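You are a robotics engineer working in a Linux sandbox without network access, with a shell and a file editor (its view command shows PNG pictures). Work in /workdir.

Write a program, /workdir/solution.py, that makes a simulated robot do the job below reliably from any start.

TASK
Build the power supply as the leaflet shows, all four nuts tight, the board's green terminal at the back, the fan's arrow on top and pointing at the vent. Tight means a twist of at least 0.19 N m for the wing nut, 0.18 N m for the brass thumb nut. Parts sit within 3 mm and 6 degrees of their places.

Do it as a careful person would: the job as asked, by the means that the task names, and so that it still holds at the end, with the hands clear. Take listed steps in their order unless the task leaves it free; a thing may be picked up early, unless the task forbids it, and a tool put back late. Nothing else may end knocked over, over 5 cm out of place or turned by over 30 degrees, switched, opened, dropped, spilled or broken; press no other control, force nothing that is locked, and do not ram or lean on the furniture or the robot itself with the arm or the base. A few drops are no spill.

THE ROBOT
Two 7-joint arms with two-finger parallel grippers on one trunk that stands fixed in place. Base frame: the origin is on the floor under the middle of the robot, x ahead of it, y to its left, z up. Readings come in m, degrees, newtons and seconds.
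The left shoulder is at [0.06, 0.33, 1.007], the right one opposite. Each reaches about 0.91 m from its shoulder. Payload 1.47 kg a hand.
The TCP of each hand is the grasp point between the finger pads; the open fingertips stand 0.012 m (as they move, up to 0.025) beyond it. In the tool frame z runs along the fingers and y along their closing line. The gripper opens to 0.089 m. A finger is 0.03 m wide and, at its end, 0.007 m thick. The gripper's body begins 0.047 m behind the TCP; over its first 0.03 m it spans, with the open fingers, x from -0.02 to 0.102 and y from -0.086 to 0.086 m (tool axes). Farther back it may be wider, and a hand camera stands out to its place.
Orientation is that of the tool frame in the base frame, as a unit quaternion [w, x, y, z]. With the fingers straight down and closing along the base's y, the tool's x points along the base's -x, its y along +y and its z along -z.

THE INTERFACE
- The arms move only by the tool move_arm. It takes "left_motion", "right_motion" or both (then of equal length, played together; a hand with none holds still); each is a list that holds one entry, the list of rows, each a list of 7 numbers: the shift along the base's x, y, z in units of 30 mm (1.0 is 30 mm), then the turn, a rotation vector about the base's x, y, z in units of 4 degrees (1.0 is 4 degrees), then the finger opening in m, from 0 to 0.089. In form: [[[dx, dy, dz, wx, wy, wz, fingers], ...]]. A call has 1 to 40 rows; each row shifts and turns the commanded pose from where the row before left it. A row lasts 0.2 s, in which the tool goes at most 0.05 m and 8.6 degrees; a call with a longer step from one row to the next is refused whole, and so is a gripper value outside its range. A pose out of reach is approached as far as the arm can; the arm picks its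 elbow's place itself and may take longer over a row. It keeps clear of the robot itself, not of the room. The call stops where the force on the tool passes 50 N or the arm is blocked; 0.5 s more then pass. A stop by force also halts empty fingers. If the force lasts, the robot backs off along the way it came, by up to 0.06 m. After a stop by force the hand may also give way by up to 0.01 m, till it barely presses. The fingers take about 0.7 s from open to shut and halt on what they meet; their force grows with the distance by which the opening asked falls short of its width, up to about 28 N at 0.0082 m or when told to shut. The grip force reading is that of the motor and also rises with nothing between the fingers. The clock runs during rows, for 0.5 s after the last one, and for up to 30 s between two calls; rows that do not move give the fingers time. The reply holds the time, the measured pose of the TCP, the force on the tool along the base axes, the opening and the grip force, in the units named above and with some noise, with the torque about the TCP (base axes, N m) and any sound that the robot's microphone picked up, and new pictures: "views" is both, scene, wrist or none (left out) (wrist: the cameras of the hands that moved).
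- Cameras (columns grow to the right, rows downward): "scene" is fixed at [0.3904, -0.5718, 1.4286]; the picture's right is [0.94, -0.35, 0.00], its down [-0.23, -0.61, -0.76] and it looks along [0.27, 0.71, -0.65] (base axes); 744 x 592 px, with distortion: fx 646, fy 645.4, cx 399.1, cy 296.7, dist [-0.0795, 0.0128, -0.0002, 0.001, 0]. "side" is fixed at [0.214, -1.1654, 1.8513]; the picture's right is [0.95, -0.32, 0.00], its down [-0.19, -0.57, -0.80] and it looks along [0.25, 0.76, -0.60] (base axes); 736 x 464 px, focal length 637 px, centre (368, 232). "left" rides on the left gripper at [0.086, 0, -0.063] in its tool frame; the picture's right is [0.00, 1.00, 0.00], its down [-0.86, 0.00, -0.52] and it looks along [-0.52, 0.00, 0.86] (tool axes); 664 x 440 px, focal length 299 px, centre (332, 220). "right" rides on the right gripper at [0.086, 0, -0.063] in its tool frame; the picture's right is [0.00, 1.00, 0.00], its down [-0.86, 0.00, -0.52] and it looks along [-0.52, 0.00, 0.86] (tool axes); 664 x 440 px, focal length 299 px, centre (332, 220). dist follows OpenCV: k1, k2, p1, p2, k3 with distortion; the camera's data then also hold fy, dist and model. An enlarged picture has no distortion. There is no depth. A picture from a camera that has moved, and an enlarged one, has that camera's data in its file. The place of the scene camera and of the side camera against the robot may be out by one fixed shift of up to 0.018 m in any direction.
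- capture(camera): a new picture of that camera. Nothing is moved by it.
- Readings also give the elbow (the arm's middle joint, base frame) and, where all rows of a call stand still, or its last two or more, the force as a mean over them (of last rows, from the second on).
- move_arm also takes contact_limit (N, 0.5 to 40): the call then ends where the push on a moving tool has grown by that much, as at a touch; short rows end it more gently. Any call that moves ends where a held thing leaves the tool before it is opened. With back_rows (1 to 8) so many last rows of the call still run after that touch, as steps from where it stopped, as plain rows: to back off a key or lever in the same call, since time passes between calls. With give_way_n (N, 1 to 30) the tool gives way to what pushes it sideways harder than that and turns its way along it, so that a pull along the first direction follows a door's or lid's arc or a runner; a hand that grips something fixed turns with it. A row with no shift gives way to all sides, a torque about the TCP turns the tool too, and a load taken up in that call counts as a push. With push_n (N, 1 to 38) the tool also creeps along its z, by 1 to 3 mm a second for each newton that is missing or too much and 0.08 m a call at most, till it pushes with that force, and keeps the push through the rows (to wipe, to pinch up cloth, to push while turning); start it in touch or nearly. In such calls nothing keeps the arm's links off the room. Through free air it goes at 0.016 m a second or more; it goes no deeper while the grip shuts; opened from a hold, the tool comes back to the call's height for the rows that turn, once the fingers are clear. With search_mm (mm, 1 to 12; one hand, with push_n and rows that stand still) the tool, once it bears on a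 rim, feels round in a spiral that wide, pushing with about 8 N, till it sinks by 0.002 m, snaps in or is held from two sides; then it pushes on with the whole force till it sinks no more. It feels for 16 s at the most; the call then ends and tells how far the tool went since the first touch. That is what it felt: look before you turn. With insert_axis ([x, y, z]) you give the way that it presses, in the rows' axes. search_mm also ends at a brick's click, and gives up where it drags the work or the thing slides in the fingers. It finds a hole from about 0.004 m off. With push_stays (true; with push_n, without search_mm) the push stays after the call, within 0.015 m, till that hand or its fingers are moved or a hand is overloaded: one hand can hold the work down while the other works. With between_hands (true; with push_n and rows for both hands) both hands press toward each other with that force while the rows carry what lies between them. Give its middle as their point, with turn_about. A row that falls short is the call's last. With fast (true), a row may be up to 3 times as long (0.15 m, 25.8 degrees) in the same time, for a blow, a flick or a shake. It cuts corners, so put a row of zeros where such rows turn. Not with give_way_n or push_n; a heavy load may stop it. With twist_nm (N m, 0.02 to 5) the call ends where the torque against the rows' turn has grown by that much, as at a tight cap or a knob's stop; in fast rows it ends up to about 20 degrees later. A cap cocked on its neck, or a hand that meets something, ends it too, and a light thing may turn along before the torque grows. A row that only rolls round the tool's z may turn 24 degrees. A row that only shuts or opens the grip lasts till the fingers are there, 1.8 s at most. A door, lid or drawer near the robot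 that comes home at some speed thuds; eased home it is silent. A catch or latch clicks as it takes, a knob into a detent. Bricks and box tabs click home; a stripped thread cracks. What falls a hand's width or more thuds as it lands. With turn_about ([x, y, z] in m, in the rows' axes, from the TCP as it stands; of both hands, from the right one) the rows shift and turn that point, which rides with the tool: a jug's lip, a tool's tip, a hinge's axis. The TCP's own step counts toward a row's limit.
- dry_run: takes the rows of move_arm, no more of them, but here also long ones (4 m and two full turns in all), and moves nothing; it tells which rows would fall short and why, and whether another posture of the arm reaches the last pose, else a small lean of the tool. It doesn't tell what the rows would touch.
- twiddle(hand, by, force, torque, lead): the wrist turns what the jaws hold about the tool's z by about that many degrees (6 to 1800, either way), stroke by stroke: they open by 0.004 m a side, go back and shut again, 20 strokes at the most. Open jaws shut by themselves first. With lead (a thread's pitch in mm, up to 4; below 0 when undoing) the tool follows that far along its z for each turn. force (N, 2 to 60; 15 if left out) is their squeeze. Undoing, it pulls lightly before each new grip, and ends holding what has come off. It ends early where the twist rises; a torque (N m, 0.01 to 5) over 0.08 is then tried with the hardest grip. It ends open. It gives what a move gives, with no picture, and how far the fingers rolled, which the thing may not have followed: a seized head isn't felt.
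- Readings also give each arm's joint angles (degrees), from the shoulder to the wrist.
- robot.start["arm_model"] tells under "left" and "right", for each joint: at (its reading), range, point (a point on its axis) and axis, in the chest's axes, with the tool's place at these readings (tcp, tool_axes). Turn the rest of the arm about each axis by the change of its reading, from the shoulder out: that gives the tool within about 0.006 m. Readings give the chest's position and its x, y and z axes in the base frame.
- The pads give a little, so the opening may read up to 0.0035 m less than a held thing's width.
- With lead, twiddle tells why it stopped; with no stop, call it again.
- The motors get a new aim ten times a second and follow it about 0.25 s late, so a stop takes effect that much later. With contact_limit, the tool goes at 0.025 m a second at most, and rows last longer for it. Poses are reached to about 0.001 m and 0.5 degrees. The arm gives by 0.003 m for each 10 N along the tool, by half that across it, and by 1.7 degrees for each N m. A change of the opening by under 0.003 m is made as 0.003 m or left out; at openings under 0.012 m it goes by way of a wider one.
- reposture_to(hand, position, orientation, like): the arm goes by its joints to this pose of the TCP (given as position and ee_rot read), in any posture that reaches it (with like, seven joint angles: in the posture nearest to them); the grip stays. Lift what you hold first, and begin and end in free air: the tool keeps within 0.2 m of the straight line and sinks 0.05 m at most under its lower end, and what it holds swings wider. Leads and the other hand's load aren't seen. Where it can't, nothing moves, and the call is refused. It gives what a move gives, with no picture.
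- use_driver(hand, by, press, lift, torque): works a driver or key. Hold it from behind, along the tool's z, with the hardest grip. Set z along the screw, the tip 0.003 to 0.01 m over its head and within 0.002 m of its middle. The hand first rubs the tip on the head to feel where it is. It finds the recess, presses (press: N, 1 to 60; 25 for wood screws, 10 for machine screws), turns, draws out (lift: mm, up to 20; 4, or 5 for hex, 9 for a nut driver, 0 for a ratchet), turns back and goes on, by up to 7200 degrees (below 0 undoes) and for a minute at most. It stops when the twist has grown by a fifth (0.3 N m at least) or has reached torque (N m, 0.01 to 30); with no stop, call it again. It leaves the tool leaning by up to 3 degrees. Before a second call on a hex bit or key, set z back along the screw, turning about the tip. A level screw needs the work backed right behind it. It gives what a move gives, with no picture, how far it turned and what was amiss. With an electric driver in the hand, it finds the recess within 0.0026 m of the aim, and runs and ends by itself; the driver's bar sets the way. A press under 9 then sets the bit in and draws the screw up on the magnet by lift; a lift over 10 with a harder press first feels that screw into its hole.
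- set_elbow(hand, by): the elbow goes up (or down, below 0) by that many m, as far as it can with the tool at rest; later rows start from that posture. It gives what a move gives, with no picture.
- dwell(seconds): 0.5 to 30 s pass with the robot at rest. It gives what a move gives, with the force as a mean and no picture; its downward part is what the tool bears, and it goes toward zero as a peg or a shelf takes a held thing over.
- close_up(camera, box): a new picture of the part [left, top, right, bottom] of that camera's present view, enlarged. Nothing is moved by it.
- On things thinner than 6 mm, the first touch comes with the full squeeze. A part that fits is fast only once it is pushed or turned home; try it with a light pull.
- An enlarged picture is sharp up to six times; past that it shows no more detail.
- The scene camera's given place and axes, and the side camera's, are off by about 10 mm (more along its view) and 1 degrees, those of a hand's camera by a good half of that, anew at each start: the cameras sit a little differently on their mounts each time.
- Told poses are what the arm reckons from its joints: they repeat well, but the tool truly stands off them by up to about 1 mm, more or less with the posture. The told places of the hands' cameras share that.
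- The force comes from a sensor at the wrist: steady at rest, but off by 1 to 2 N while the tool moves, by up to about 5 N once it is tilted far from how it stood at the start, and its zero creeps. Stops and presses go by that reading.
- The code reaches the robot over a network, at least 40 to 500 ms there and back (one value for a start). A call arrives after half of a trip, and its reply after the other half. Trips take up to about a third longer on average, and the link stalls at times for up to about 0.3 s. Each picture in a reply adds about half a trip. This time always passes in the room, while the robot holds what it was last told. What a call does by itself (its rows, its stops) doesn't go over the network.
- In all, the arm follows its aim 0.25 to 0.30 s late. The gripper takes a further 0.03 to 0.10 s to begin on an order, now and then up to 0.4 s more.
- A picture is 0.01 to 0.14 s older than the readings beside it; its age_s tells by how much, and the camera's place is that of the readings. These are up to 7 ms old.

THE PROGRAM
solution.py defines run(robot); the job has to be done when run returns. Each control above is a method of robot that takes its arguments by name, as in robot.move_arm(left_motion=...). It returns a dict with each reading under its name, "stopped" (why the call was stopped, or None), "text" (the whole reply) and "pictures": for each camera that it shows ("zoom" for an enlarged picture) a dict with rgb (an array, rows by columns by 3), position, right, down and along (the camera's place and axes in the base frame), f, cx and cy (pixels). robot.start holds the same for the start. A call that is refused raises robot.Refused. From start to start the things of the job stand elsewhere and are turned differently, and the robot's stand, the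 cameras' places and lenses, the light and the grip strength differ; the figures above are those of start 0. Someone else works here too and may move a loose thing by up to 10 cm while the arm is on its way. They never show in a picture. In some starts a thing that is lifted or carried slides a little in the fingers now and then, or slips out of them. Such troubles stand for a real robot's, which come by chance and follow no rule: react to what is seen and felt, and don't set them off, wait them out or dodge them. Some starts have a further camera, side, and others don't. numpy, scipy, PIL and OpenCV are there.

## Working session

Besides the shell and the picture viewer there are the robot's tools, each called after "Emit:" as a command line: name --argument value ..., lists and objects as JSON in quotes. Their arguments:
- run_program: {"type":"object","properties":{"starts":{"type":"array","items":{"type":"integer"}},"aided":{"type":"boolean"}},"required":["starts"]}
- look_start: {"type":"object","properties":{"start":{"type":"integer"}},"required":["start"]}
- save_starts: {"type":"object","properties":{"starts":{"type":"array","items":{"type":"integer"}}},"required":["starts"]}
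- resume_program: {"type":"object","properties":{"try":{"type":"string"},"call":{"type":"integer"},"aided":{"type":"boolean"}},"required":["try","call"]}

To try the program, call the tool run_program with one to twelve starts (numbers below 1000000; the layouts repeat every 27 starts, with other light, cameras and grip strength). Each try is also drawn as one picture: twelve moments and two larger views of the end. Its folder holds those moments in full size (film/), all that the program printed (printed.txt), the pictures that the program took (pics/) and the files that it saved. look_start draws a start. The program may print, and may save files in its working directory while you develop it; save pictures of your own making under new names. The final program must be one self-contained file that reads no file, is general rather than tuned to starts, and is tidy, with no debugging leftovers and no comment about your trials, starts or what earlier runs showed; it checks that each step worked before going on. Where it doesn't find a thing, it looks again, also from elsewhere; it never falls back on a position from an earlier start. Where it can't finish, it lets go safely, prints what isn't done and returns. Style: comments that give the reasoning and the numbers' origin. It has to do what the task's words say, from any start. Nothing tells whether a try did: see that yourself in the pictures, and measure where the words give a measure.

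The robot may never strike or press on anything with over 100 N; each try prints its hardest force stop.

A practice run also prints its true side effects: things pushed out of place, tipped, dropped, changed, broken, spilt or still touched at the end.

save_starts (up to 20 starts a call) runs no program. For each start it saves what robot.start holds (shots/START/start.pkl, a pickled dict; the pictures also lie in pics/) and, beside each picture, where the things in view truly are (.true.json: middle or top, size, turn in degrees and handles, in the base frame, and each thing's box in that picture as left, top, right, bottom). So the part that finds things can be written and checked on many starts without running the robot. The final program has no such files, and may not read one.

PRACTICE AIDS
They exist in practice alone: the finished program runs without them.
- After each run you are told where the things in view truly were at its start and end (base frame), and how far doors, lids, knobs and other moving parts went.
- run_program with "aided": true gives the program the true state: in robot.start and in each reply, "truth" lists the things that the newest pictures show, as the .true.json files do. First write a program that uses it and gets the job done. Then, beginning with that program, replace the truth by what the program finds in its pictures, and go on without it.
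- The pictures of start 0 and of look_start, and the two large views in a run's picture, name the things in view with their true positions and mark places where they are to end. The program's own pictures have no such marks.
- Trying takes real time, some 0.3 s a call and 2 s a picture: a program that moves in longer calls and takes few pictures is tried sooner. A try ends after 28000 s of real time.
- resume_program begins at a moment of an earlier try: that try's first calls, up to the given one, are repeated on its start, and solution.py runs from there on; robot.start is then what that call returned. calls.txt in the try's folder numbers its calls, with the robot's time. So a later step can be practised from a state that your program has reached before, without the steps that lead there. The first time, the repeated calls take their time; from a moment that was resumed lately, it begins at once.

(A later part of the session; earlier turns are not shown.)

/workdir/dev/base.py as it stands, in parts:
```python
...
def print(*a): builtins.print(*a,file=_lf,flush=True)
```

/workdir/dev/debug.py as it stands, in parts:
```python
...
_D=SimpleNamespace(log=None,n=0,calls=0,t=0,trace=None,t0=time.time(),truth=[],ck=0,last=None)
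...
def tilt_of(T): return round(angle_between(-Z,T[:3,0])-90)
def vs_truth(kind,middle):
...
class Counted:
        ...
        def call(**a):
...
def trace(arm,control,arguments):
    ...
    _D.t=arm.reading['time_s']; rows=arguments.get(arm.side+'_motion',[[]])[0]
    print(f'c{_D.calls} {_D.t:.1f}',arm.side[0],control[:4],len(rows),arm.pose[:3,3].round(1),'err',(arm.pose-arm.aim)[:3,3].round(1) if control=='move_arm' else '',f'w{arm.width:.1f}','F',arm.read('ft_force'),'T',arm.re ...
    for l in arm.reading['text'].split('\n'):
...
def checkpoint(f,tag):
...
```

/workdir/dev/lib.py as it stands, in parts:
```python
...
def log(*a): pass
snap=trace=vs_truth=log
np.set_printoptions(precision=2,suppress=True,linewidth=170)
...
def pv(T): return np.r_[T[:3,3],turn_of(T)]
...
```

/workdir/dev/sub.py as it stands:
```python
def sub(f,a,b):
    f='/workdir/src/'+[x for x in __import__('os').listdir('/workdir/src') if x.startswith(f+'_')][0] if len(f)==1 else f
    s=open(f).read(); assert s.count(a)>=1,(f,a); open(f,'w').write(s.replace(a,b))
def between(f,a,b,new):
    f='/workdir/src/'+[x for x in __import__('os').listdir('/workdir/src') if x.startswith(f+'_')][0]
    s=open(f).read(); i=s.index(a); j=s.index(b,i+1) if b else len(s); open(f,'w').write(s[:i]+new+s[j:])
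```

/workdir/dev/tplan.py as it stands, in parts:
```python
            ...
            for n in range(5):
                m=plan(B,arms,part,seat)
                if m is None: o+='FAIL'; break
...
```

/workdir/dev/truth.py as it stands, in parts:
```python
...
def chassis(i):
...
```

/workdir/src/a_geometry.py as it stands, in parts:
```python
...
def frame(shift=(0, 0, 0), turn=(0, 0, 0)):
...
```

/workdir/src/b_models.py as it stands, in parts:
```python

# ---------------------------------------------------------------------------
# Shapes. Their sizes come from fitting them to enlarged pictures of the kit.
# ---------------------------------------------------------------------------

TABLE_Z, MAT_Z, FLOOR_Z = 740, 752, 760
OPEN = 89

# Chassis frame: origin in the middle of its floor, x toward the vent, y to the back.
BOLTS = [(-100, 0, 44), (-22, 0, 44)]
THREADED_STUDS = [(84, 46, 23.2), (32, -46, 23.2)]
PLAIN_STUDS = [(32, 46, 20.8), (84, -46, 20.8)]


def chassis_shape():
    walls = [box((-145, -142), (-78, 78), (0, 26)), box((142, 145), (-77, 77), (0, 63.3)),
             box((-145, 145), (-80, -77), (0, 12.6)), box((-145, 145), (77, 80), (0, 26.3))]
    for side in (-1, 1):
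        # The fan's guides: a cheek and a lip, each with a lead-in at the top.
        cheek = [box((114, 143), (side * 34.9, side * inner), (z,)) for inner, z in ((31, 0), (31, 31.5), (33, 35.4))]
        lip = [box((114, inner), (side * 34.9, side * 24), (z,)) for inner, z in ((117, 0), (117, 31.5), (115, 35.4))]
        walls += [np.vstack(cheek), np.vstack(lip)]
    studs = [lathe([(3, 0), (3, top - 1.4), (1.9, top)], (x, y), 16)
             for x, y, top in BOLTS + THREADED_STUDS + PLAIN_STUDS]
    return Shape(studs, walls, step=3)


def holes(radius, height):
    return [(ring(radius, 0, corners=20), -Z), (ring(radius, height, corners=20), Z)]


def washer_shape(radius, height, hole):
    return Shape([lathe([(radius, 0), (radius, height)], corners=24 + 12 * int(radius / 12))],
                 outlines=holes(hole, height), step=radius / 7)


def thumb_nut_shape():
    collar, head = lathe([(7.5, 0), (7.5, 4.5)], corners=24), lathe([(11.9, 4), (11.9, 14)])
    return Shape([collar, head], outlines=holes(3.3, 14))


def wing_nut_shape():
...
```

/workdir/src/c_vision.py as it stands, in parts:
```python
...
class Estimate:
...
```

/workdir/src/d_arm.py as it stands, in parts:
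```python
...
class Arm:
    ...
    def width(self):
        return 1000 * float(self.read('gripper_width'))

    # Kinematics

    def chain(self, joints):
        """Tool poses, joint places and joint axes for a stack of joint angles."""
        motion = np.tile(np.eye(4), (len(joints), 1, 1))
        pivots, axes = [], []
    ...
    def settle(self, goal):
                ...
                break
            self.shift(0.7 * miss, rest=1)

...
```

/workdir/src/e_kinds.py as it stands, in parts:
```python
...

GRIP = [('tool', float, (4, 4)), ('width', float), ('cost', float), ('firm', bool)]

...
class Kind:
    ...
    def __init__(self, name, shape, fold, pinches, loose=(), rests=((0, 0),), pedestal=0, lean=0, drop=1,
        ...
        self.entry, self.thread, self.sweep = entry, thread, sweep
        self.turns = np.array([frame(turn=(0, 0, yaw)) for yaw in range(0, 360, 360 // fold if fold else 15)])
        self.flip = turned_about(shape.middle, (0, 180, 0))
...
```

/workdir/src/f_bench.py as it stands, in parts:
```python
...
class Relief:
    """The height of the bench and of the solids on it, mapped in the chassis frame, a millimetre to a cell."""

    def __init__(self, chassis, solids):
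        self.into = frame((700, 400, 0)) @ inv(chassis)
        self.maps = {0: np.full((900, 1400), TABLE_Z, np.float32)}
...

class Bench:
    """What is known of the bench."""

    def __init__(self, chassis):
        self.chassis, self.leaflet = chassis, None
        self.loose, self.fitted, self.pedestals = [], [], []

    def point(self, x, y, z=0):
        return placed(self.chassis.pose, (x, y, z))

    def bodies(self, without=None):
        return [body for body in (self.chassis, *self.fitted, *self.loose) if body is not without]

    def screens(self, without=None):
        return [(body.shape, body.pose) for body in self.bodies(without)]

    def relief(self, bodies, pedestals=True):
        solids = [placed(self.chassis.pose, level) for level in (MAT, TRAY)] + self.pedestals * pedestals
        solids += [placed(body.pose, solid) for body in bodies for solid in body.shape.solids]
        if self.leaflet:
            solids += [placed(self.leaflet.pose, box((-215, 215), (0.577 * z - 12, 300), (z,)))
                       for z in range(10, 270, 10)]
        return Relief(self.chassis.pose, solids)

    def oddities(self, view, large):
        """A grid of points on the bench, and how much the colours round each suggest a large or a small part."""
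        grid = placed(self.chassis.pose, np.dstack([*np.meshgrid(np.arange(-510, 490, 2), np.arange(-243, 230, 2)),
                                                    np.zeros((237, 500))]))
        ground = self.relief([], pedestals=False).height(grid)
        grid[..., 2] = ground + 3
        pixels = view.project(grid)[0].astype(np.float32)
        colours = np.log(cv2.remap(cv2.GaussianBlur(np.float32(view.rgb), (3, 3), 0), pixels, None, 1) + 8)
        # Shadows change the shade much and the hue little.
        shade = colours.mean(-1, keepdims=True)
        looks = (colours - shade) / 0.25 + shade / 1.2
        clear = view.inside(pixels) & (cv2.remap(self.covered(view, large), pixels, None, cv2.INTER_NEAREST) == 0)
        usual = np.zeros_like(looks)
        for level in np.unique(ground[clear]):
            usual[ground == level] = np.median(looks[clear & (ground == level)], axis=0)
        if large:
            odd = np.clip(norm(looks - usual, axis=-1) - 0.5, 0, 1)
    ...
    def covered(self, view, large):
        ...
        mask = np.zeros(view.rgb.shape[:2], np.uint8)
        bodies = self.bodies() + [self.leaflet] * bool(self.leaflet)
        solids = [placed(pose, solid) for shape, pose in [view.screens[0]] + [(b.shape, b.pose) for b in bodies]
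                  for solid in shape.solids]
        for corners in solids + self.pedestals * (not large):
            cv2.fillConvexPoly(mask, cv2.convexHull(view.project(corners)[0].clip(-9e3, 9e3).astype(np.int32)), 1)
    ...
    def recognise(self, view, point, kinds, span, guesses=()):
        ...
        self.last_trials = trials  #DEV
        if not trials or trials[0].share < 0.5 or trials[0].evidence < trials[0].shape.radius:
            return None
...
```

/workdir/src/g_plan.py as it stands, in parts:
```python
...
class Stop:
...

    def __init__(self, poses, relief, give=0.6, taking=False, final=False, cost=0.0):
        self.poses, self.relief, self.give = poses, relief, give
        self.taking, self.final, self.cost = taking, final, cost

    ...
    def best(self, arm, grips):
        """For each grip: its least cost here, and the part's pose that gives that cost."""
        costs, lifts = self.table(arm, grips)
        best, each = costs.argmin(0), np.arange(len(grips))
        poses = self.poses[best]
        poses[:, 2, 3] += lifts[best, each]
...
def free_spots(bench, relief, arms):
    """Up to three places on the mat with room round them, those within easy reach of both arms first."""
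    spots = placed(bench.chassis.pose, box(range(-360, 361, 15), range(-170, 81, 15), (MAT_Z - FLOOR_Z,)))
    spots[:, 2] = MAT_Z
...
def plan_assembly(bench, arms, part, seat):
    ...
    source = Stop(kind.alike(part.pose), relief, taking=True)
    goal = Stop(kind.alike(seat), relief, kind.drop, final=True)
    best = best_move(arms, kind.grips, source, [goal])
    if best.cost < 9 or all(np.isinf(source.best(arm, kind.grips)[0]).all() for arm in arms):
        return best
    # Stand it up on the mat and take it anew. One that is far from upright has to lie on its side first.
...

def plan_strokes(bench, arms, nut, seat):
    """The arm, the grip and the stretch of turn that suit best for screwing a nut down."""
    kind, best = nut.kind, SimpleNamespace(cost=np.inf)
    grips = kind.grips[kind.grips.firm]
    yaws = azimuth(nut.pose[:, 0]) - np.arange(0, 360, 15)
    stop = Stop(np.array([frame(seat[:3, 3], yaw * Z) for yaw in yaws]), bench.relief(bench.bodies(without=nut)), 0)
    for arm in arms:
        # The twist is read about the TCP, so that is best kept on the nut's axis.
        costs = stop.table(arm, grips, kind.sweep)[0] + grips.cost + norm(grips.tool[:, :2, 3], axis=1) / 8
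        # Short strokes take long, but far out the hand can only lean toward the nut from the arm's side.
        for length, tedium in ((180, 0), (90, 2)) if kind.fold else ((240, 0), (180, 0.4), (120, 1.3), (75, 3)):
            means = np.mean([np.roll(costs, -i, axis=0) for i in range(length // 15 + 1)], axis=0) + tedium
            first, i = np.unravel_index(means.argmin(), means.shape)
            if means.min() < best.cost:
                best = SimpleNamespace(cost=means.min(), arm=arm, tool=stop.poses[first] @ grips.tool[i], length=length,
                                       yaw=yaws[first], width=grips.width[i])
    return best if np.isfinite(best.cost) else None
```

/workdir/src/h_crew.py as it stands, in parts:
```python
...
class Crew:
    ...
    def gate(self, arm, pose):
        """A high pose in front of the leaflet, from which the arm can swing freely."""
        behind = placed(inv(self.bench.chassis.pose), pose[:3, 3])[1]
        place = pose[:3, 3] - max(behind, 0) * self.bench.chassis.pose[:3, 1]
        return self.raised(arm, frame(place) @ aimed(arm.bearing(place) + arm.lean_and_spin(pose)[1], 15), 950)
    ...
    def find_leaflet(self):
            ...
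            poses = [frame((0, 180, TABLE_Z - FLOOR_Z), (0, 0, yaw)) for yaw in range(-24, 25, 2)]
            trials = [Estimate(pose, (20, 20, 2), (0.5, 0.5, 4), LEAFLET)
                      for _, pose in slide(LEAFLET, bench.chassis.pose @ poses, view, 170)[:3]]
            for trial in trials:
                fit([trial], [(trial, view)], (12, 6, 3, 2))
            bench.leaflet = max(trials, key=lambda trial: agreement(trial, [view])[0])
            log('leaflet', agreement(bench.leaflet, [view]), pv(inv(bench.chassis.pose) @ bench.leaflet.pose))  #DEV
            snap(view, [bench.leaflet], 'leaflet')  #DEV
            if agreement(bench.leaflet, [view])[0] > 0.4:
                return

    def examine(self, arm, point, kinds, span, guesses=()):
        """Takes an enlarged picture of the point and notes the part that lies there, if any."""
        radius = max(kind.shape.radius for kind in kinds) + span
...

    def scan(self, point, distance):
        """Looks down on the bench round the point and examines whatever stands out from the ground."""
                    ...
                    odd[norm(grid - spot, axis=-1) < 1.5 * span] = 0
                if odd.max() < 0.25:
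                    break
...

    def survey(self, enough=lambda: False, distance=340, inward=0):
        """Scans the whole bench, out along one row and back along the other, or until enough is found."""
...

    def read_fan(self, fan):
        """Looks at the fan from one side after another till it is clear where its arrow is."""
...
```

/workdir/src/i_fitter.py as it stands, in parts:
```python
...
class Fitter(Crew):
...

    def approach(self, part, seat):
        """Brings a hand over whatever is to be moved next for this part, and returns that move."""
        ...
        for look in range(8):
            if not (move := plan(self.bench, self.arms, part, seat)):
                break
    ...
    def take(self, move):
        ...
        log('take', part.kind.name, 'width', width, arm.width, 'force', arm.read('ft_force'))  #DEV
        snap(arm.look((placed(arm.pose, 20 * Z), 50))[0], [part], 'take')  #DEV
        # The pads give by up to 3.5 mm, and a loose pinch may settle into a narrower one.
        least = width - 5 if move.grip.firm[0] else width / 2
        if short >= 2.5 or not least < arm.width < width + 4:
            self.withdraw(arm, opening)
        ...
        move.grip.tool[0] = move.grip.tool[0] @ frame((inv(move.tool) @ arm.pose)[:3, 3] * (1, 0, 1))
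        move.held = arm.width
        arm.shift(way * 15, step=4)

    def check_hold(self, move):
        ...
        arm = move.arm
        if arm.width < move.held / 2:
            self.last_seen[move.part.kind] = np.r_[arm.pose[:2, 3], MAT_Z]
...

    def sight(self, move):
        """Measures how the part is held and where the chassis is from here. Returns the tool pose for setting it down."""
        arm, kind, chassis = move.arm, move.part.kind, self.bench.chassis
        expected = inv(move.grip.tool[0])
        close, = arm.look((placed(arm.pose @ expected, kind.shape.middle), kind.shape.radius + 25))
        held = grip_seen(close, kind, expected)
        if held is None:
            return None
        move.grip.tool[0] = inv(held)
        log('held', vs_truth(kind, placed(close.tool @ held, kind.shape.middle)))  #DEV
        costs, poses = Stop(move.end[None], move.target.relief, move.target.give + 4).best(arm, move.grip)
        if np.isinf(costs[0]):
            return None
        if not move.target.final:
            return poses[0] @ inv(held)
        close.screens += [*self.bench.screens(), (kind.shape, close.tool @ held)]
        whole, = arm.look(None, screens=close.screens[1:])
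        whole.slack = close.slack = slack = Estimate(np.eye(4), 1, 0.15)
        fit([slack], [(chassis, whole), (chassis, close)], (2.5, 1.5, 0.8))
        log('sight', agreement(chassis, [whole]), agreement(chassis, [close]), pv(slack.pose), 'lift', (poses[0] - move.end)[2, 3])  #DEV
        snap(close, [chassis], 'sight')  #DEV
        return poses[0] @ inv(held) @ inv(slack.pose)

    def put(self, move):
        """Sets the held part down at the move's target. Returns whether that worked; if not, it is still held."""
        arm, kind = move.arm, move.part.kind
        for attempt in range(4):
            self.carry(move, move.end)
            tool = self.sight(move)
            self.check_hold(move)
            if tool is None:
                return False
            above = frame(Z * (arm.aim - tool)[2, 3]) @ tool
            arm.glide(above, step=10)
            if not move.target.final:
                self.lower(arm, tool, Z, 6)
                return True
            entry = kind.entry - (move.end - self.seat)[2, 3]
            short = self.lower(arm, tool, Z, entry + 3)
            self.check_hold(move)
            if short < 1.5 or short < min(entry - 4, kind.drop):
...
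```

```bash
cd /workdir && python - <<'E'
import sys; sys.path.insert(0,'dev')
from sub import *
# arm
sub('d',"""            self.shift(0.7 * miss, rest=1)""","""            self.aim = frame(-0.7 * miss) @ goal
            self.glide(goal, rest=1)""")
sub('d','''        return 1000 * float(self.read('gripper_width'))
''','''        return 1000 * float(self.read('gripper_width'))

    @property
    def twist(self):
        """The torque about the vertical, from its share along the tool, which the force's error doesn't spoil."""
        return self.read('torque') @ self.pose[:3, 2] / self.pose[2, 2]
''')
# bench
between('f',"class Bench:","    def oddities",'''class Bench:
    """What is known of the bench. Its frame is the one that the chassis had at first."""

    def __init__(self, chassis):
        self.chassis, self.pose, self.leaflet = chassis, chassis.pose, []
        self.loose, self.fitted, self.pedestals = [], [], []

    def point(self, x, y, z=0):
        return placed(self.pose, (x, y, z))

    def seat(self, spot):
        return self.chassis.pose @ frame(spot)

    def bodies(self, without=None):
        return [body for body in (self.chassis, *self.fitted, *self.loose) if body is not without]

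    def screens(self, without=None):
        return [(body.shape, body.pose) for body in self.bodies(without) + self.leaflet]

    def relief(self, bodies, fixtures=True):
        solids = [placed(self.pose, MAT), placed(self.chassis.pose, TRAY)]
        solids += [placed(body.pose, solid) for body in bodies for solid in body.shape.solids]
        if fixtures:
            # The sloping leaflet is mapped as a flight of steps.
            solids += self.pedestals + [placed(sheet.pose, box((-215, 215), (0.577 * z - 12, 300), (z,)))
                                        for sheet in self.leaflet for z in range(10, 270, 10)]
        return Relief(self.pose, solids)

    def follow_chassis(self, views):
        """Moves the chassis, with all that is fitted, to where these views (the first a wide one) show it.

        That takes out the arm's error in this posture, and the chassis also slides under a push of some 6 N.
        Returns the motion, or None if the views don't show the chassis.
        """
        known = self.chassis.pose
        level = frame((*known[:2, 3], FLOOR_Z), azimuth(known[:, 0]) * Z)

        def best_of(poses, reaches):
            trials = [Estimate(pose, (2, 2, 0.3), (0.04, 0.04, 0.3), CHASSIS) for pose in poses]
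            for trial in trials:
                fit([trial], [(trial, view) for view in views], reaches)
                trial.share = agreement(trial, views)[0]
            return max(trials, key=lambda trial: trial.share + 0.02 * (trial is trials[0]))

        # A wall's edges lie 3 mm apart and can be mistaken for each other, so start from all round.
        best = best_of([frame(shift) @ level for shift in ((0, 0, 0), *ring(2, 0, corners=4))], (2, 1.2, 0.7))
        if best.share < 0.6:
            slid = slide(CHASSIS, [level @ frame(turn=yaw * Z) for yaw in range(-21, 22, 3)], views[0], 60)
            best = best_of([best.pose] + [pose for _, pose in slid[:3]], (8, 4, 2, 1.2, 0.7))
        log('chassis', best.share, pv(inv(known) @ best.pose))  #DEV
        snap(views[0], [best], f'chassis {best.share:.2f}') if best.share < 0.7 else None  #DEV
        if best.share < 0.45:
            return None
        motion = best.pose @ inv(known)
        for body in (self.chassis, *self.fitted):
            body.pose = motion @ body.pose
        return motion

''')
sub('f',"grid = placed(self.chassis.pose, np.dstack([*np.meshgrid(np.arange(-510, 490, 2), np.arange(-243, 230, 2)),\n                                                    np.zeros((237, 500))]))",
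 "grid = placed(self.pose, np.mgrid[-510:490:2, -243:230:2, :1].T[0])")
sub('f',"pedestals=False","fixtures=False")
sub('f','''        bodies = self.bodies() + [self.leaflet] * bool(self.leaflet)
        solids = [placed(pose, solid) for shape, pose in [view.screens[0]] + [(b.shape, b.pose) for b in bodies]
                  for solid in shape.solids]
''','''        solids = [placed(pose, solid) for shape, pose in view.screens[:1] + self.screens() for solid in shape.solids]
''')
sub('f',"trials[0].evidence < trials[0].shape.radius","trials[0].evidence < 1.4 * trials[0].shape.radius")
sub('f','''mapped in the chassis frame, a millimetre to a cell."""

    def __init__(self, chassis, solids):
        self.into = frame((700, 400, 0)) @ inv(chassis)''','''mapped in the given frame, a millimetre to a cell."""

    def __init__(self, origin, solids):
        self.into = frame((700, 400, 0)) @ inv(origin)''')
# plan
sub('g',"placed(bench.chassis.pose, box(range(-360","placed(bench.pose, box(range(-360")
sub('g',"final=False, cost=0.0):","final=False, cost=0.0, spin=0):")
sub('g',"self.taking, self.final, self.cost = taking, final, cost","self.taking, self.final, self.cost, self.spin = taking, final, cost, spin")
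sub('g','''        costs, lifts = self.table(arm, grips)
''','''        costs, lifts = self.table(arm, grips)
        costs = np.max([np.roll(costs, i, axis=0) for i in range(1 + self.spin // 15)], axis=0)
''')
sub('g','''    goal = Stop(kind.alike(seat), relief, kind.drop, final=True)
''','''    goal = Stop(kind.alike(seat), relief, kind.drop, final=True)
    if kind.thread:
        goal = Stop(seat @ frame(kind.thread * Z) @ ALL_TURNS, relief, 0, final=True, spin=FIRST_TURN)
''')
sub('g',"SIGHT =","FIRST_TURN = 30  # by which a nut is started before the fingers leave it\nSIGHT =")
between('g',"def plan_strokes",None,'''def plan_strokes(bench, arms, nut, seat):
    """The arm, the grip and the stretch of turn that suit best for screwing a nut down."""
    kind, best = nut.kind, SimpleNamespace(cost=np.inf)
    grips = kind.grips[kind.grips.firm]
    stop = Stop(frame(seat[:3, 3], azimuth(nut.pose[:, 0]) * Z) @ inv(ALL_TURNS), bench.relief(bench.bodies(nut)), 0)
    for arm in arms:
        # The twist is read about the TCP, so that is best kept on the nut's axis.
        costs = stop.table(arm, grips, kind.sweep)[0] + grips.cost + norm(grips.tool[:, :2, 3], axis=1) / 8
        # Short strokes take long, but far out the hand can only lean toward the nut from the arm's side.
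        for length, tedium in ((180, 0), (90, 2)) if kind.fold else ((240, 0), (180, 0.4), (120, 1.5), (75, 4)):
            # Wings can't be taken anew at just any angle, so tightening may have to go 30 degrees past the stroke.
            count = (length + 30 * bool(kind.fold)) // 15 + 1
            means = np.mean([np.roll(costs, -i, axis=0) for i in range(count)], axis=0) + tedium
            first, i = np.unravel_index(means.argmin(), means.shape)
            if means.min() < best.cost:
                best = SimpleNamespace(cost=means.min(), arm=arm, tool=stop.poses[first] @ grips.tool[i], length=length,
                                       angle=-15 * first % length, width=grips.width[i])
    return best if np.isfinite(best.cost) else None
''')
sub('e',"GRIP = [","ALL_TURNS = np.array([frame(turn=(0, 0, yaw)) for yaw in range(0, 360, 15)])\nGRIP = [")
sub('e',"np.array([frame(turn=(0, 0, yaw)) for yaw in range(0, 360, 360 // fold if fold else 15)])","ALL_TURNS[::24 // fold if fold else 1]")
# crew
sub('h',"placed(inv(self.bench.chassis.pose), pose[:3, 3])[1]","placed(inv(self.bench.pose), pose[:3, 3])[1]")
sub('h',"self.bench.chassis.pose[:3, 1]","self.bench.pose[:3, 1]")
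between('h',"            trials = [Estimate(pose, (20, 20, 2)","    def examine",'''            trials = [Estimate(pose, (20, 20, 2), (0.5, 0.5, 4), LEAFLET)
                      for _, pose in slide(LEAFLET, bench.pose @ poses, view, 170)[:3]]
            for trial in trials:
                fit([trial], [(trial, view)], (12, 6, 3, 2))
                trial.share = agreement(trial, [view])[0]
            bench.leaflet = [max(trials + bench.leaflet, key=lambda trial: trial.share)]
            log('leaflet', bench.leaflet[0].share, pv(inv(bench.pose) @ bench.leaflet[0].pose))  #DEV
            snap(view, bench.leaflet, 'leaflet')  #DEV
            if bench.leaflet[0].share > 0.4:
                return

''')
sub('h',"def scan(self, point, distance):","def scan(self, point, distance, faintest):")
sub('h',"if odd.max() < 0.25:","if odd.max() < faintest:")
between('h',"    def survey","    def read_fan",'''    def survey(self, enough=lambda: False, distance=340, outward=0, faintest=0.22):
        """Scans the whole bench, out along one row and back along the other, or until enough is found."""
        stations = [(110, 40), (330, 40), (310, -120), (100, -120)]
        stations += [(-x, y) for x, y in reversed(stations)]
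        # Begin on the side of the arm that is at work.
        side = 1 if self.working is self.arms[0] else -1
        for x, y in stations:
            if not enough():
                self.scan(self.bench.point(side * (x + np.sign(x) * outward), y, -10), distance, faintest)

    def search(self, kind, near):
        """Whether a loose part of this kind is known or can be found, looking first where one was last seen."""
        def enough():
            return any(part.kind is kind for part in self.bench.loose)

        if not enough() and near is not None:
            self.scan(near, 280, 0.1)
        self.survey(enough, 300, 0, 0.1)
        if not enough():
            # It may have been taken for something else, so start afresh, from other places.
            self.bench.loose.clear()
            self.survey(distance=290, outward=70, faintest=0.1)
        return enough()

''')
# fitter
sub('i',"def approach(self, part, seat):","def approach(self, part, spot):")
sub('i',"plan(self.bench, self.arms, part, seat)","plan(self.bench, self.arms, part, self.bench.seat(spot))")
sub('i',"""        # The pads give by up to 3.5 mm, and a loose pinch may settle into a narrower one.
        least = width - 5 if move.grip.firm[0] else width / 2
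""","""        # The pads give by up to 3.5 mm; in a loose pinch the part may swivel till a thin place is held.
        least = width - 5 if move.grip.firm[0] else 2
""")
sub('i',"snap(arm.look((placed(arm.pose, 20 * Z), 50))[0], [part], 'take')  #DEV","snap(arm.look((placed(arm.pose, 20 * Z), 50))[0], [part], 'take') if abs(width - arm.width) > 2 else None  #DEV")
sub('i',"        move.held = arm.width\n","")
sub('i',"if arm.width < move.held / 2:","if arm.width < 2:")
between('i',"    def sight",None,'''    def sight(self, move):
        """Measures how the part is held and where the chassis is. Returns the tool pose for setting the part down."""
        arm, kind = move.arm, move.part.kind
        expected = inv(move.grip.tool[0])
        close, = arm.look((placed(arm.pose @ expected, kind.shape.middle), kind.shape.radius + 25))
        held = grip_seen(close, kind, expected)
        if held is not None:
            move.grip.tool[0] = inv(held)
            log('held', vs_truth(kind, placed(close.tool @ held, kind.shape.middle)))  #DEV
        elif move.target.final:
            return None
        if move.target.final:
            close.screens += [*self.bench.screens(), (kind.shape, close.tool @ held)]
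            motion = self.bench.follow_chassis(arm.look(None, screens=close.screens[1:]) + [close])
            if motion is None:
                return None
            move.end = motion @ move.end
        stop = Stop(move.end[None], self.bench.relief(self.bench.bodies()), move.target.give + 4)
        costs, poses = stop.best(arm, move.grip)
        return poses[0] @ move.grip.tool[0] if np.isfinite(costs[0]) else None

    @staticmethod
    def start_nut(arm, axis):
        """Gives a nut that rests on its stud a first turn. Returns whether it then withstands a light pull."""
        start = frame(-0.7 * Z) @ arm.pose
        arm.play([turned_about(axis, -angle * Z) @ start for angle in np.linspace(0, FIRST_TURN, 7)])
        pressed, rest = arm.read('ft_force')[2], arm.aim
        # Drawing the hand up by 1 mm ends the press; a further millimetre pulls with 3 N if the thread holds.
        arm.shift(1.2 * Z, rest=2)
        free = arm.read('ft_force')[2]
        arm.shift(1.3 * Z, rest=2)
        log('start nut', pressed, free, arm.read('ft_force')[2])  #DEV
        holds = arm.read('ft_force')[2] < free - 1
        arm.glide(frame(0.7 * Z) @ rest)
        return True  #DEV
        return holds

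    def put(self, move, spot):
        """Sets the held part down at the move's target. Returns whether that worked; if not, it is still held."""
        arm, kind = move.arm, move.part.kind
        # After a miss, feel a little way round the place that the pictures show.
        for nudge in ((0, 0, 0), (0, 0, 0), *ring(1, 0, corners=3)):
            self.carry(move, move.end)
            tool = self.sight(move)
            self.check_hold(move)
            if tool is None:
                return False
            tool = frame(nudge) @ tool
            above = frame(Z * (arm.aim - tool)[2, 3]) @ tool
            arm.glide(above, step=10)
            if not move.target.final:
                self.lower(arm, tool, Z, 6)
                return True
            height = (tool @ inv(move.grip.tool[0]) @ frame(kind.shape.middle)
                      - self.bench.seat(spot) @ frame(kind.shape.middle))[2, 3]
            height += self.lower(arm, tool, Z, kind.entry - height + 3)
            self.check_hold(move)
            if height < kind.thread + kind.drop + 1:
                if not kind.thread or self.start_nut(arm, move.end[:3, 3]):
                    return True
            arm.glide(above, step=5)
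        return False

    def transfer(self, move, spot):
        """Makes one move. Returns the part, and whether it was left at the move's target rather than taken back."""
        arm, part = move.arm, move.part
        self.take(move)
        done = self.put(move, spot)
        if not done:
            self.carry(move, move.tool @ inv(move.grip.tool[0]))
            self.lower(arm, move.tool, Z, 15)
        part = Part(part.kind, arm.pose @ inv(move.grip.tool[0]), raised=0 if done else part.raised)
        self.bench.loose.append(part)
        self.withdraw(arm, min(arm.width + 2 * GAP, OPEN))
        return part, done

    def seated(self, arm, part, spot):
        """Looks at a part's seat, also from elsewhere if need be. Returns the part as it sits there, or None."""
        bench, kind = self.bench, part.kind
        for offset in (None, *ring(70, 0, corners=3)):
            if offset is not None:
                arm = self.overlook(part.middle + offset, 220)
                bench.follow_chassis(arm.look(None, screens=bench.screens()))
            seat = bench.seat(spot)
            middle = placed(seat, kind.shape.middle)
            view, = arm.look((middle, kind.shape.radius + 15), screens=bench.screens(without=part))
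            poses = [seat, frame((part.middle - middle) * Z) @ seat]
            if kind.thread:
                poses = [frame(height * Z) @ seat @ turn for height in (0, kind.thread / 2, kind.thread)
                         for turn in ALL_TURNS[:12 if kind.fold else 1]]
            trials = [Part(kind, pose, (0.4, 0.4, 2), (0.7, 0.7, 10)) for pose in poses]
            for trial in trials:
                fit([trial], [(trial, view)], (2, 1, 0.5))
                trial.share = agreement(trial, [view])[0]
            best = max(trials, key=lambda trial: trial.share)
            *aside, best.height = best.middle - middle
            log('seated', kind.name, best.share, best.middle - middle, 'yaw', azimuth(best.pose[:, 0]), vs_truth(kind, middle))  #DEV
            snap(view, [best], f'seated {best.share:.2f}')  #DEV
            if best.share > 0.45 and norm(aside) < 2.5 and abs(best.height) < kind.thread + 2.5:
                return best
        return None

    def fit_part(self, kind, spot):
        """Gets one part of this kind onto its seat and returns it."""
        bench = self.bench
        for _ in range(12):
            try:
                if not self.search(kind, self.last_seen.get(kind)):
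                    break
                part = min((part for part in bench.loose if part.kind is kind),
                           key=lambda part: norm(part.middle - self.last_seen.get(kind, bench.point(*spot))))
                move = self.approach(part, spot)
                part, done = self.transfer(move, spot)
                if not (done and move.target.final):
                    self.confirm(move.arm, part)
                    continue
                self.last_seen[kind] = part.middle
                seen = self.seated(move.arm, part, spot)
                bench.loose.remove(part)
                if seen:
                    bench.fitted.append(seen)
                    return seen
            except Trouble as trouble:
                print(f'Trying again: {trouble}.')
                log('TROUBLE', trouble)  #DEV
        raise Trouble(f'no {kind.name} could be brought to its place')
''')
open('src/j_screw.py','w').write('''

# ---------------------------------------------------------------------------
# Screwing the nuts down.
# ---------------------------------------------------------------------------

# The task asks for 0.18 and 0.19 N m, and a reading is good to 0.02. A full grip slips on a thumb nut at about 0.3.
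ENOUGH_TWIST, FULL_TWIST = 0.22, 0.28


class Spanner:
    """A hand that turns one nut in strokes. Angles count clockwise from the start of a stroke."""

    def __init__(self, strokes, kind, axis):
        self.arm, self.tool, self.length = strokes.arm, strokes.tool, strokes.length
        self.kind, self.axis, self.opening = kind, axis, strokes.width + 2 * kind.sweep
        self.angle = strokes.angle if kind.fold else 0

    def pose(self, angle):
        """The thread's pitch is 1 mm."""
        return frame(Z * (self.length - angle) / 360) @ turned_about(self.axis, -angle * Z) @ self.tool

    def arc(self, angle):
        """Rows up to this angle. One that only rolls the tool may turn 24 degrees, any other 8.6."""
        step = 23 if self.tool[2, 2] < -0.9999 else 8.4
        angles = np.linspace(self.angle, angle, 2 + int(abs(angle - self.angle) / step))
        self.angle = angle
        return [self.pose(angle) for angle in angles[1:]]

    def turn(self, by, **limits):
        goal = self.angle + by
        stopped = self.arm.play(self.arc(goal), **limits)
        if stopped:
            self.angle = goal - by / 2 - turn_of(self.arm.pose @ inv(self.pose(goal - by / 2)))[2]
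        return stopped

    def take_anew(self):
        """Opens, goes back to where the nut looks the same and shuts again."""
        arm = self.arm
        rows = [arm.aim, *self.arc(max(self.angle - self.length, 0))]
        # The robot's own aim sinks a little each time that the fingers let go.
        arm.aim = frame(0.5 * Z * (arm.pose - arm.aim)[2, 3]) @ arm.aim
        rows[0] = arm.aim
        if arm.play(rows + rows[-1:] * 2, [self.opening] * (len(rows) + 1) + [0]) or arm.width < 10:
            raise Trouble(f'the fingers lost the {self.kind.name}')

    def run_down(self, amount):
        """Turns the free-running nut quickly, by this much or till it resists."""
        # With a leaning tool, the force's error of 2 N shows as a twist that grows along the stroke.
        limit = 0.15 + 0.012 * angle_between(self.tool[:3, 2], -Z)
        while amount > 0:
            if self.angle >= self.length:
                self.take_anew()
            by = min(self.length - self.angle, amount)
            amount -= by
            if self.turn(by, twist_nm=limit):
                log('RESISTS', amount)  #DEV
                return

    def tighten(self):
        """Turns on in small steps, for a turn at most, till the nut is tight. Returns the greatest twist."""
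        arm = self.arm
        if not self.kind.fold:
            self.take_anew()
        arm.grip(arm.width + 6)
        zero = np.mean([arm.twist] + [arm.call('dwell', seconds=0.5) or arm.twist for _ in range(2)])
        arm.grip(0)
        turned, felt, greatest = 0, None, 0
        out = []  #DEV
        # The jaws slip round a nut's facets, or a wing nut's hub, for up to 30 degrees before they bite.
        while greatest < FULL_TWIST and turned < (360 if felt is None else felt + 40):
            if self.angle >= self.length + 30 * bool(self.kind.fold and felt):
                self.take_anew()
            step = 5 if felt is None else 1.5
            self.turn(step)
            turned += step
            twist = arm.twist - zero
            if twist > max(greatest, ENOUGH_TWIST):
                arm.call('dwell', seconds=0.5)
                twist = (twist + arm.twist - zero) / 2
            if twist > 0.09 and felt is None:
                felt = turned
            greatest = max(greatest, twist)
            out.append(f'{turned:.0f}:{twist:.2f}')  #DEV
        log('tighten', self.kind.name, 'grip', arm.read('gripper_force'), arm.width, 'zero', zero, *out)  #DEV
        before = arm.read('torque')[2]; arm.grip(arm.width + 6); log('released', before - arm.read('torque')[2])  #DEV
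        overtighten(self)  #DEV
        return greatest


class Builder(Fitter):
    """Does the whole job."""

    def look_at_nut(self, arm, nut, spot):
        """Brings the nut's pose and height up to date. Returns whether it is on its stud."""
        self.bench.follow_chassis(arm.look(None, screens=self.bench.screens()))
        if seen := self.seated(arm, nut, spot):
            nut.pose, nut.height = seen.pose, seen.height
        return bool(seen)

    def spanner_for(self, nut, spot, arms):
        """Brings a hand over the nut, ready to turn it."""
        seat = self.bench.seat(spot)
        if not (strokes := plan_strokes(self.bench, arms, nut, seat)):
            raise Trouble(f'no hand can turn the {nut.kind.name}')
        spanner = Spanner(strokes, nut.kind, seat[:3, 3])
        log('strokes', strokes.arm.side, strokes.length, strokes.cost, 'tilt', tilt_of(strokes.tool), 'angle', spanner.angle)  #DEV
        self.travel(spanner.arm, self.hover(spanner.arm, spanner.pose(spanner.length / 2), 30))
        return spanner

    def screw(self, nut, spot):
        """Screws a started nut down. Returns whether it is tight on its seat; None if it has left its stud."""
        for attempt in range(4):
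            try:
                arm = self.spanner_for(nut, spot, self.arms).arm
                if not self.look_at_nut(arm, nut, spot):
                    return None
                spanner = self.spanner_for(nut, spot, [arm])
                tool = spanner.pose(spanner.angle)
                arm.glide(frame(Z * (arm.aim - tool)[2, 3]) @ tool, spanner.opening, rest=3)
                try:
                    if self.lower(arm, tool, Z, 6) > 2.5:
                        raise Trouble(f'the fingers landed on the {nut.kind.name}')
                    arm.grip(0)
                    # The thread's length is known, and pictures tell what is left of it to about a millimetre.
                    left = nut.height - 1 if attempt else nut.kind.thread - (FIRST_TURN + 30) / 360
                    spanner.run_down(360 * left)
                    twist = spanner.tighten()
                finally:
                    self.withdraw(arm, spanner.opening)
                if not self.look_at_nut(arm, nut, spot):
                    return None
                if twist > ENOUGH_TWIST and nut.height < 2.5:
                    return True
            except Trouble as trouble:
                print(f'Trying again: {trouble}.')
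                log('TROUBLE', trouble)  #DEV
        return False

    def do_step(self, kind, spot):
        for _ in range(3):
            part = self.fit_part(kind, spot)
            checkpoint(self, kind.name)  #DEV
            if not kind.thread or (tight := self.screw(part, spot)):
                return
            if tight is not None:
                break
            self.bench.fitted.remove(part)
        raise Trouble(f'a {kind.name} could not be tightened')
''')
sub('dev/lib.py',"snap=trace=vs_truth=log","snap=trace=vs_truth=checkpoint=log")
sub('dev/debug.py',"f'w{arm.width:.1f}'","f'w{arm.width:.1f} g{arm.read(\"gripper_force\")}'")
sub('dev/tplan.py',"761","760")
sub('dev/tplan.py',"plan(B,arms,part,seat)","plan(B,arms,part,seat)")
open('dev/debug.py','a').write('''START=int(os.getcwd().split('start')[-1].split('_')[0]) if 'start' in os.getcwd() else -1
OVER=()
def overtighten(s):
    if START in OVER and s.kind is WING_NUT:
        s.arm.grip(0); out=[]
        for _ in range(14): s.turn(2); out.append(f'{s.arm.twist:.2f}/{s.arm.width:.0f}')
        log('OVER',*out)
def usage():
    import resource; log('cpu',time.process_time(),'real',time.time()-_D.t0,'MB',resource.getrusage(0).ru_maxrss//1024)
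''')
E
sed -i 's/ {(inv(frame.*round()}"/"/' /tmp/s.py; python /tmp/s.py 0 1 8 18 24 25 26; (timeout 500 python dev/tplan.py $(seq 0 13) > /tmp/a.txt & timeout 500 python dev/tplan.py $(seq 14 26) > /tmp/b.txt; wait; cat /tmp/a.txt /tmp/b.txt)
```

```text
0: | l c6.4 L75 t30 | l c1.4 L240 t0 | l c2.5 L180 t0 | l c2.7 L180 t0 [0s]
1: | r c2.2 L240 t0 | r c1.0 L240 t0 | l c5.4 L90 t15 | r c2.7 L180 t0 [0s]
8: | r c2.4 L240 t0 | r c1.1 L240 t0 | l c2.5 L180 t0 | l c3.0 L180 t0 [0s]
18: | r c6.4 L75 t15 | r c1.1 L240 t0 | l c7.1 L90 t30 | r c5.5 L90 t15 [0s]
24: | r c7.1 L75 t30 | r c1.4 L240 t0 | l c5.7 L90 t15 | l c7.1 L90 t30 [0s]
25: | r c1.9 L240 t0 | r c1.0 L240 t0 | l c5.4 L90 t15 | r c2.6 L180 t0 [0s]
26: | r c1.9 L240 t0 | r c1.0 L240 t0 | l c2.6 L180 t0 | r c2.6 L180 t0 [0s]
0: fan r8(31,45)r3(15,15) [7s]
1: thu *l16(5,5)r7(45,-30)r2(15,15) thu *l16(15,15)r7(45,-30)l2(15,15) [13s]
2: [7s]
3: win *r17(24,24)r10(60,-6)l3(15,15) fan *r20(50,50)l9(45,-37)r3(15,15) [9s]
4: spa *l19(25,25)l4(30,30) fan r7(30,30)l4(30,30) [9s]
5: spa r7(45,45) boa r9(15,15)l3(15,15) win *l14(15,15)l11(0,65)l3(15,15) win *l15(-5,-5)l10(60,-30)l3(15,15) fan r7(15,15)l4(30,30) [14s]
6: spa *r15(5,5)r9(60,-10)l2(15,15) fan l7(30,30)l3(15,15) [12s]
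7: spa *l15(20,20)r9(60,-10)l2(15,15) spa *r18(15,15)l2(0,0) thu l7(45,-30)l1(15,15) [13s]
8: spa r7(30,30) win *l14(5,5)r10(0,65)l3(15,15) [13s]
9: [6s]
10: win *l16(5,5)l11(0,65)l3(15,15) fan r9(45,-37)l3(15,15) [15s]
11: spa *r16(25,25)r2(0,0) [6s]
12: win *l16(-5,-5)r10(60,-6)l2(15,15) [8s]
13: spa *r20(30,30)l3(15,15) spa r10(60,-10)l2(15,15) fan *r19(45,45)l4(0,0) [6s]
14: spa r8(60,60) fan r6(15,15)r3(15,15) [8s]
15: spa *r17(25,25)l2(15,15) win *l16(-5,-5)l11(0,65)l3(15,15) [9s]
16: spa *r16(25,25)r9(60,-10)l2(15,15) [9s]
17: spa l10(60,60) thu *r14(5,5)r7(45,-30)l1(15,15) fan r7(15,15)l3(15,15) [13s]
18: [4s]
19: thu *l14(5,5)l7(45,-30)l1(15,15) [12s]
20: spa r9(60,-10)r2(0,0) win *r16(5,5)l11(0,65)r3(0,0) [10s]
21: spa FA*r14(30,30)*r18(35,35)l3(30,30) [11s]
22: fan r6(30,30)l3(15,15) [9s]
23: fan *r13(0,0)l9(45,-37)r2(15,15) [12s]
24: spa *r16(5,5)r4(30,30) [5s]
25: win *r14(5,5)r10(60,-30)r3(15,15) [13s]
26: win *r16(15,15)l11(0,65)r3(15,15) fan r8(-3,15) [8s]
```

```bash
cd /workdir; ls; wc -l src/*.py dev/*.py; ls runs
```

```text
dev
pics
runs
shots
solution.py
src
start0
   117 src/a_geometry.py
   109 src/b_models.py
   224 src/c_vision.py
   203 src/d_arm.py
   123 src/e_kinds.py
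   223 src/f_bench.py
   207 src/g_plan.py
   199 src/h_crew.py
   231 src/i_fitter.py
   149 src/j_screw.py
    68 dev/ba.py
    58 dev/base.py
    11 dev/build.py
    47 dev/collect.py
    70 dev/debug.py
    25 dev/exp.py
    51 dev/kin.py
    11 dev/l.py
    18 dev/layouts.py
   102 dev/lib.py
     8 dev/m.py
    16 dev/mont.py
    10 dev/show.py
    10 dev/stage1.py
     6 dev/sub.py
    19 dev/t1.py
    26 dev/t2.py
    25 dev/t3.py
    17 dev/t4.py
    45 dev/t5.py
    22 dev/tcal.py
    28 dev/tfind.py
    23 dev/todd.py
    46 dev/tplan.py
    11 dev/tri.py
    22 dev/truth.py
    34 dev/x1.py
  2614 total
003_start0
004_start0
005_start0
005_start1
006_start0
007_start2
008_start2
009_start0
010_start0
011_start0
011_start1
012_start101
012_start107
012_start84
012_start88
012_start91
012_start94
013_start0
013_start2
014_start0
014_start2
014_start8
015_start0
```

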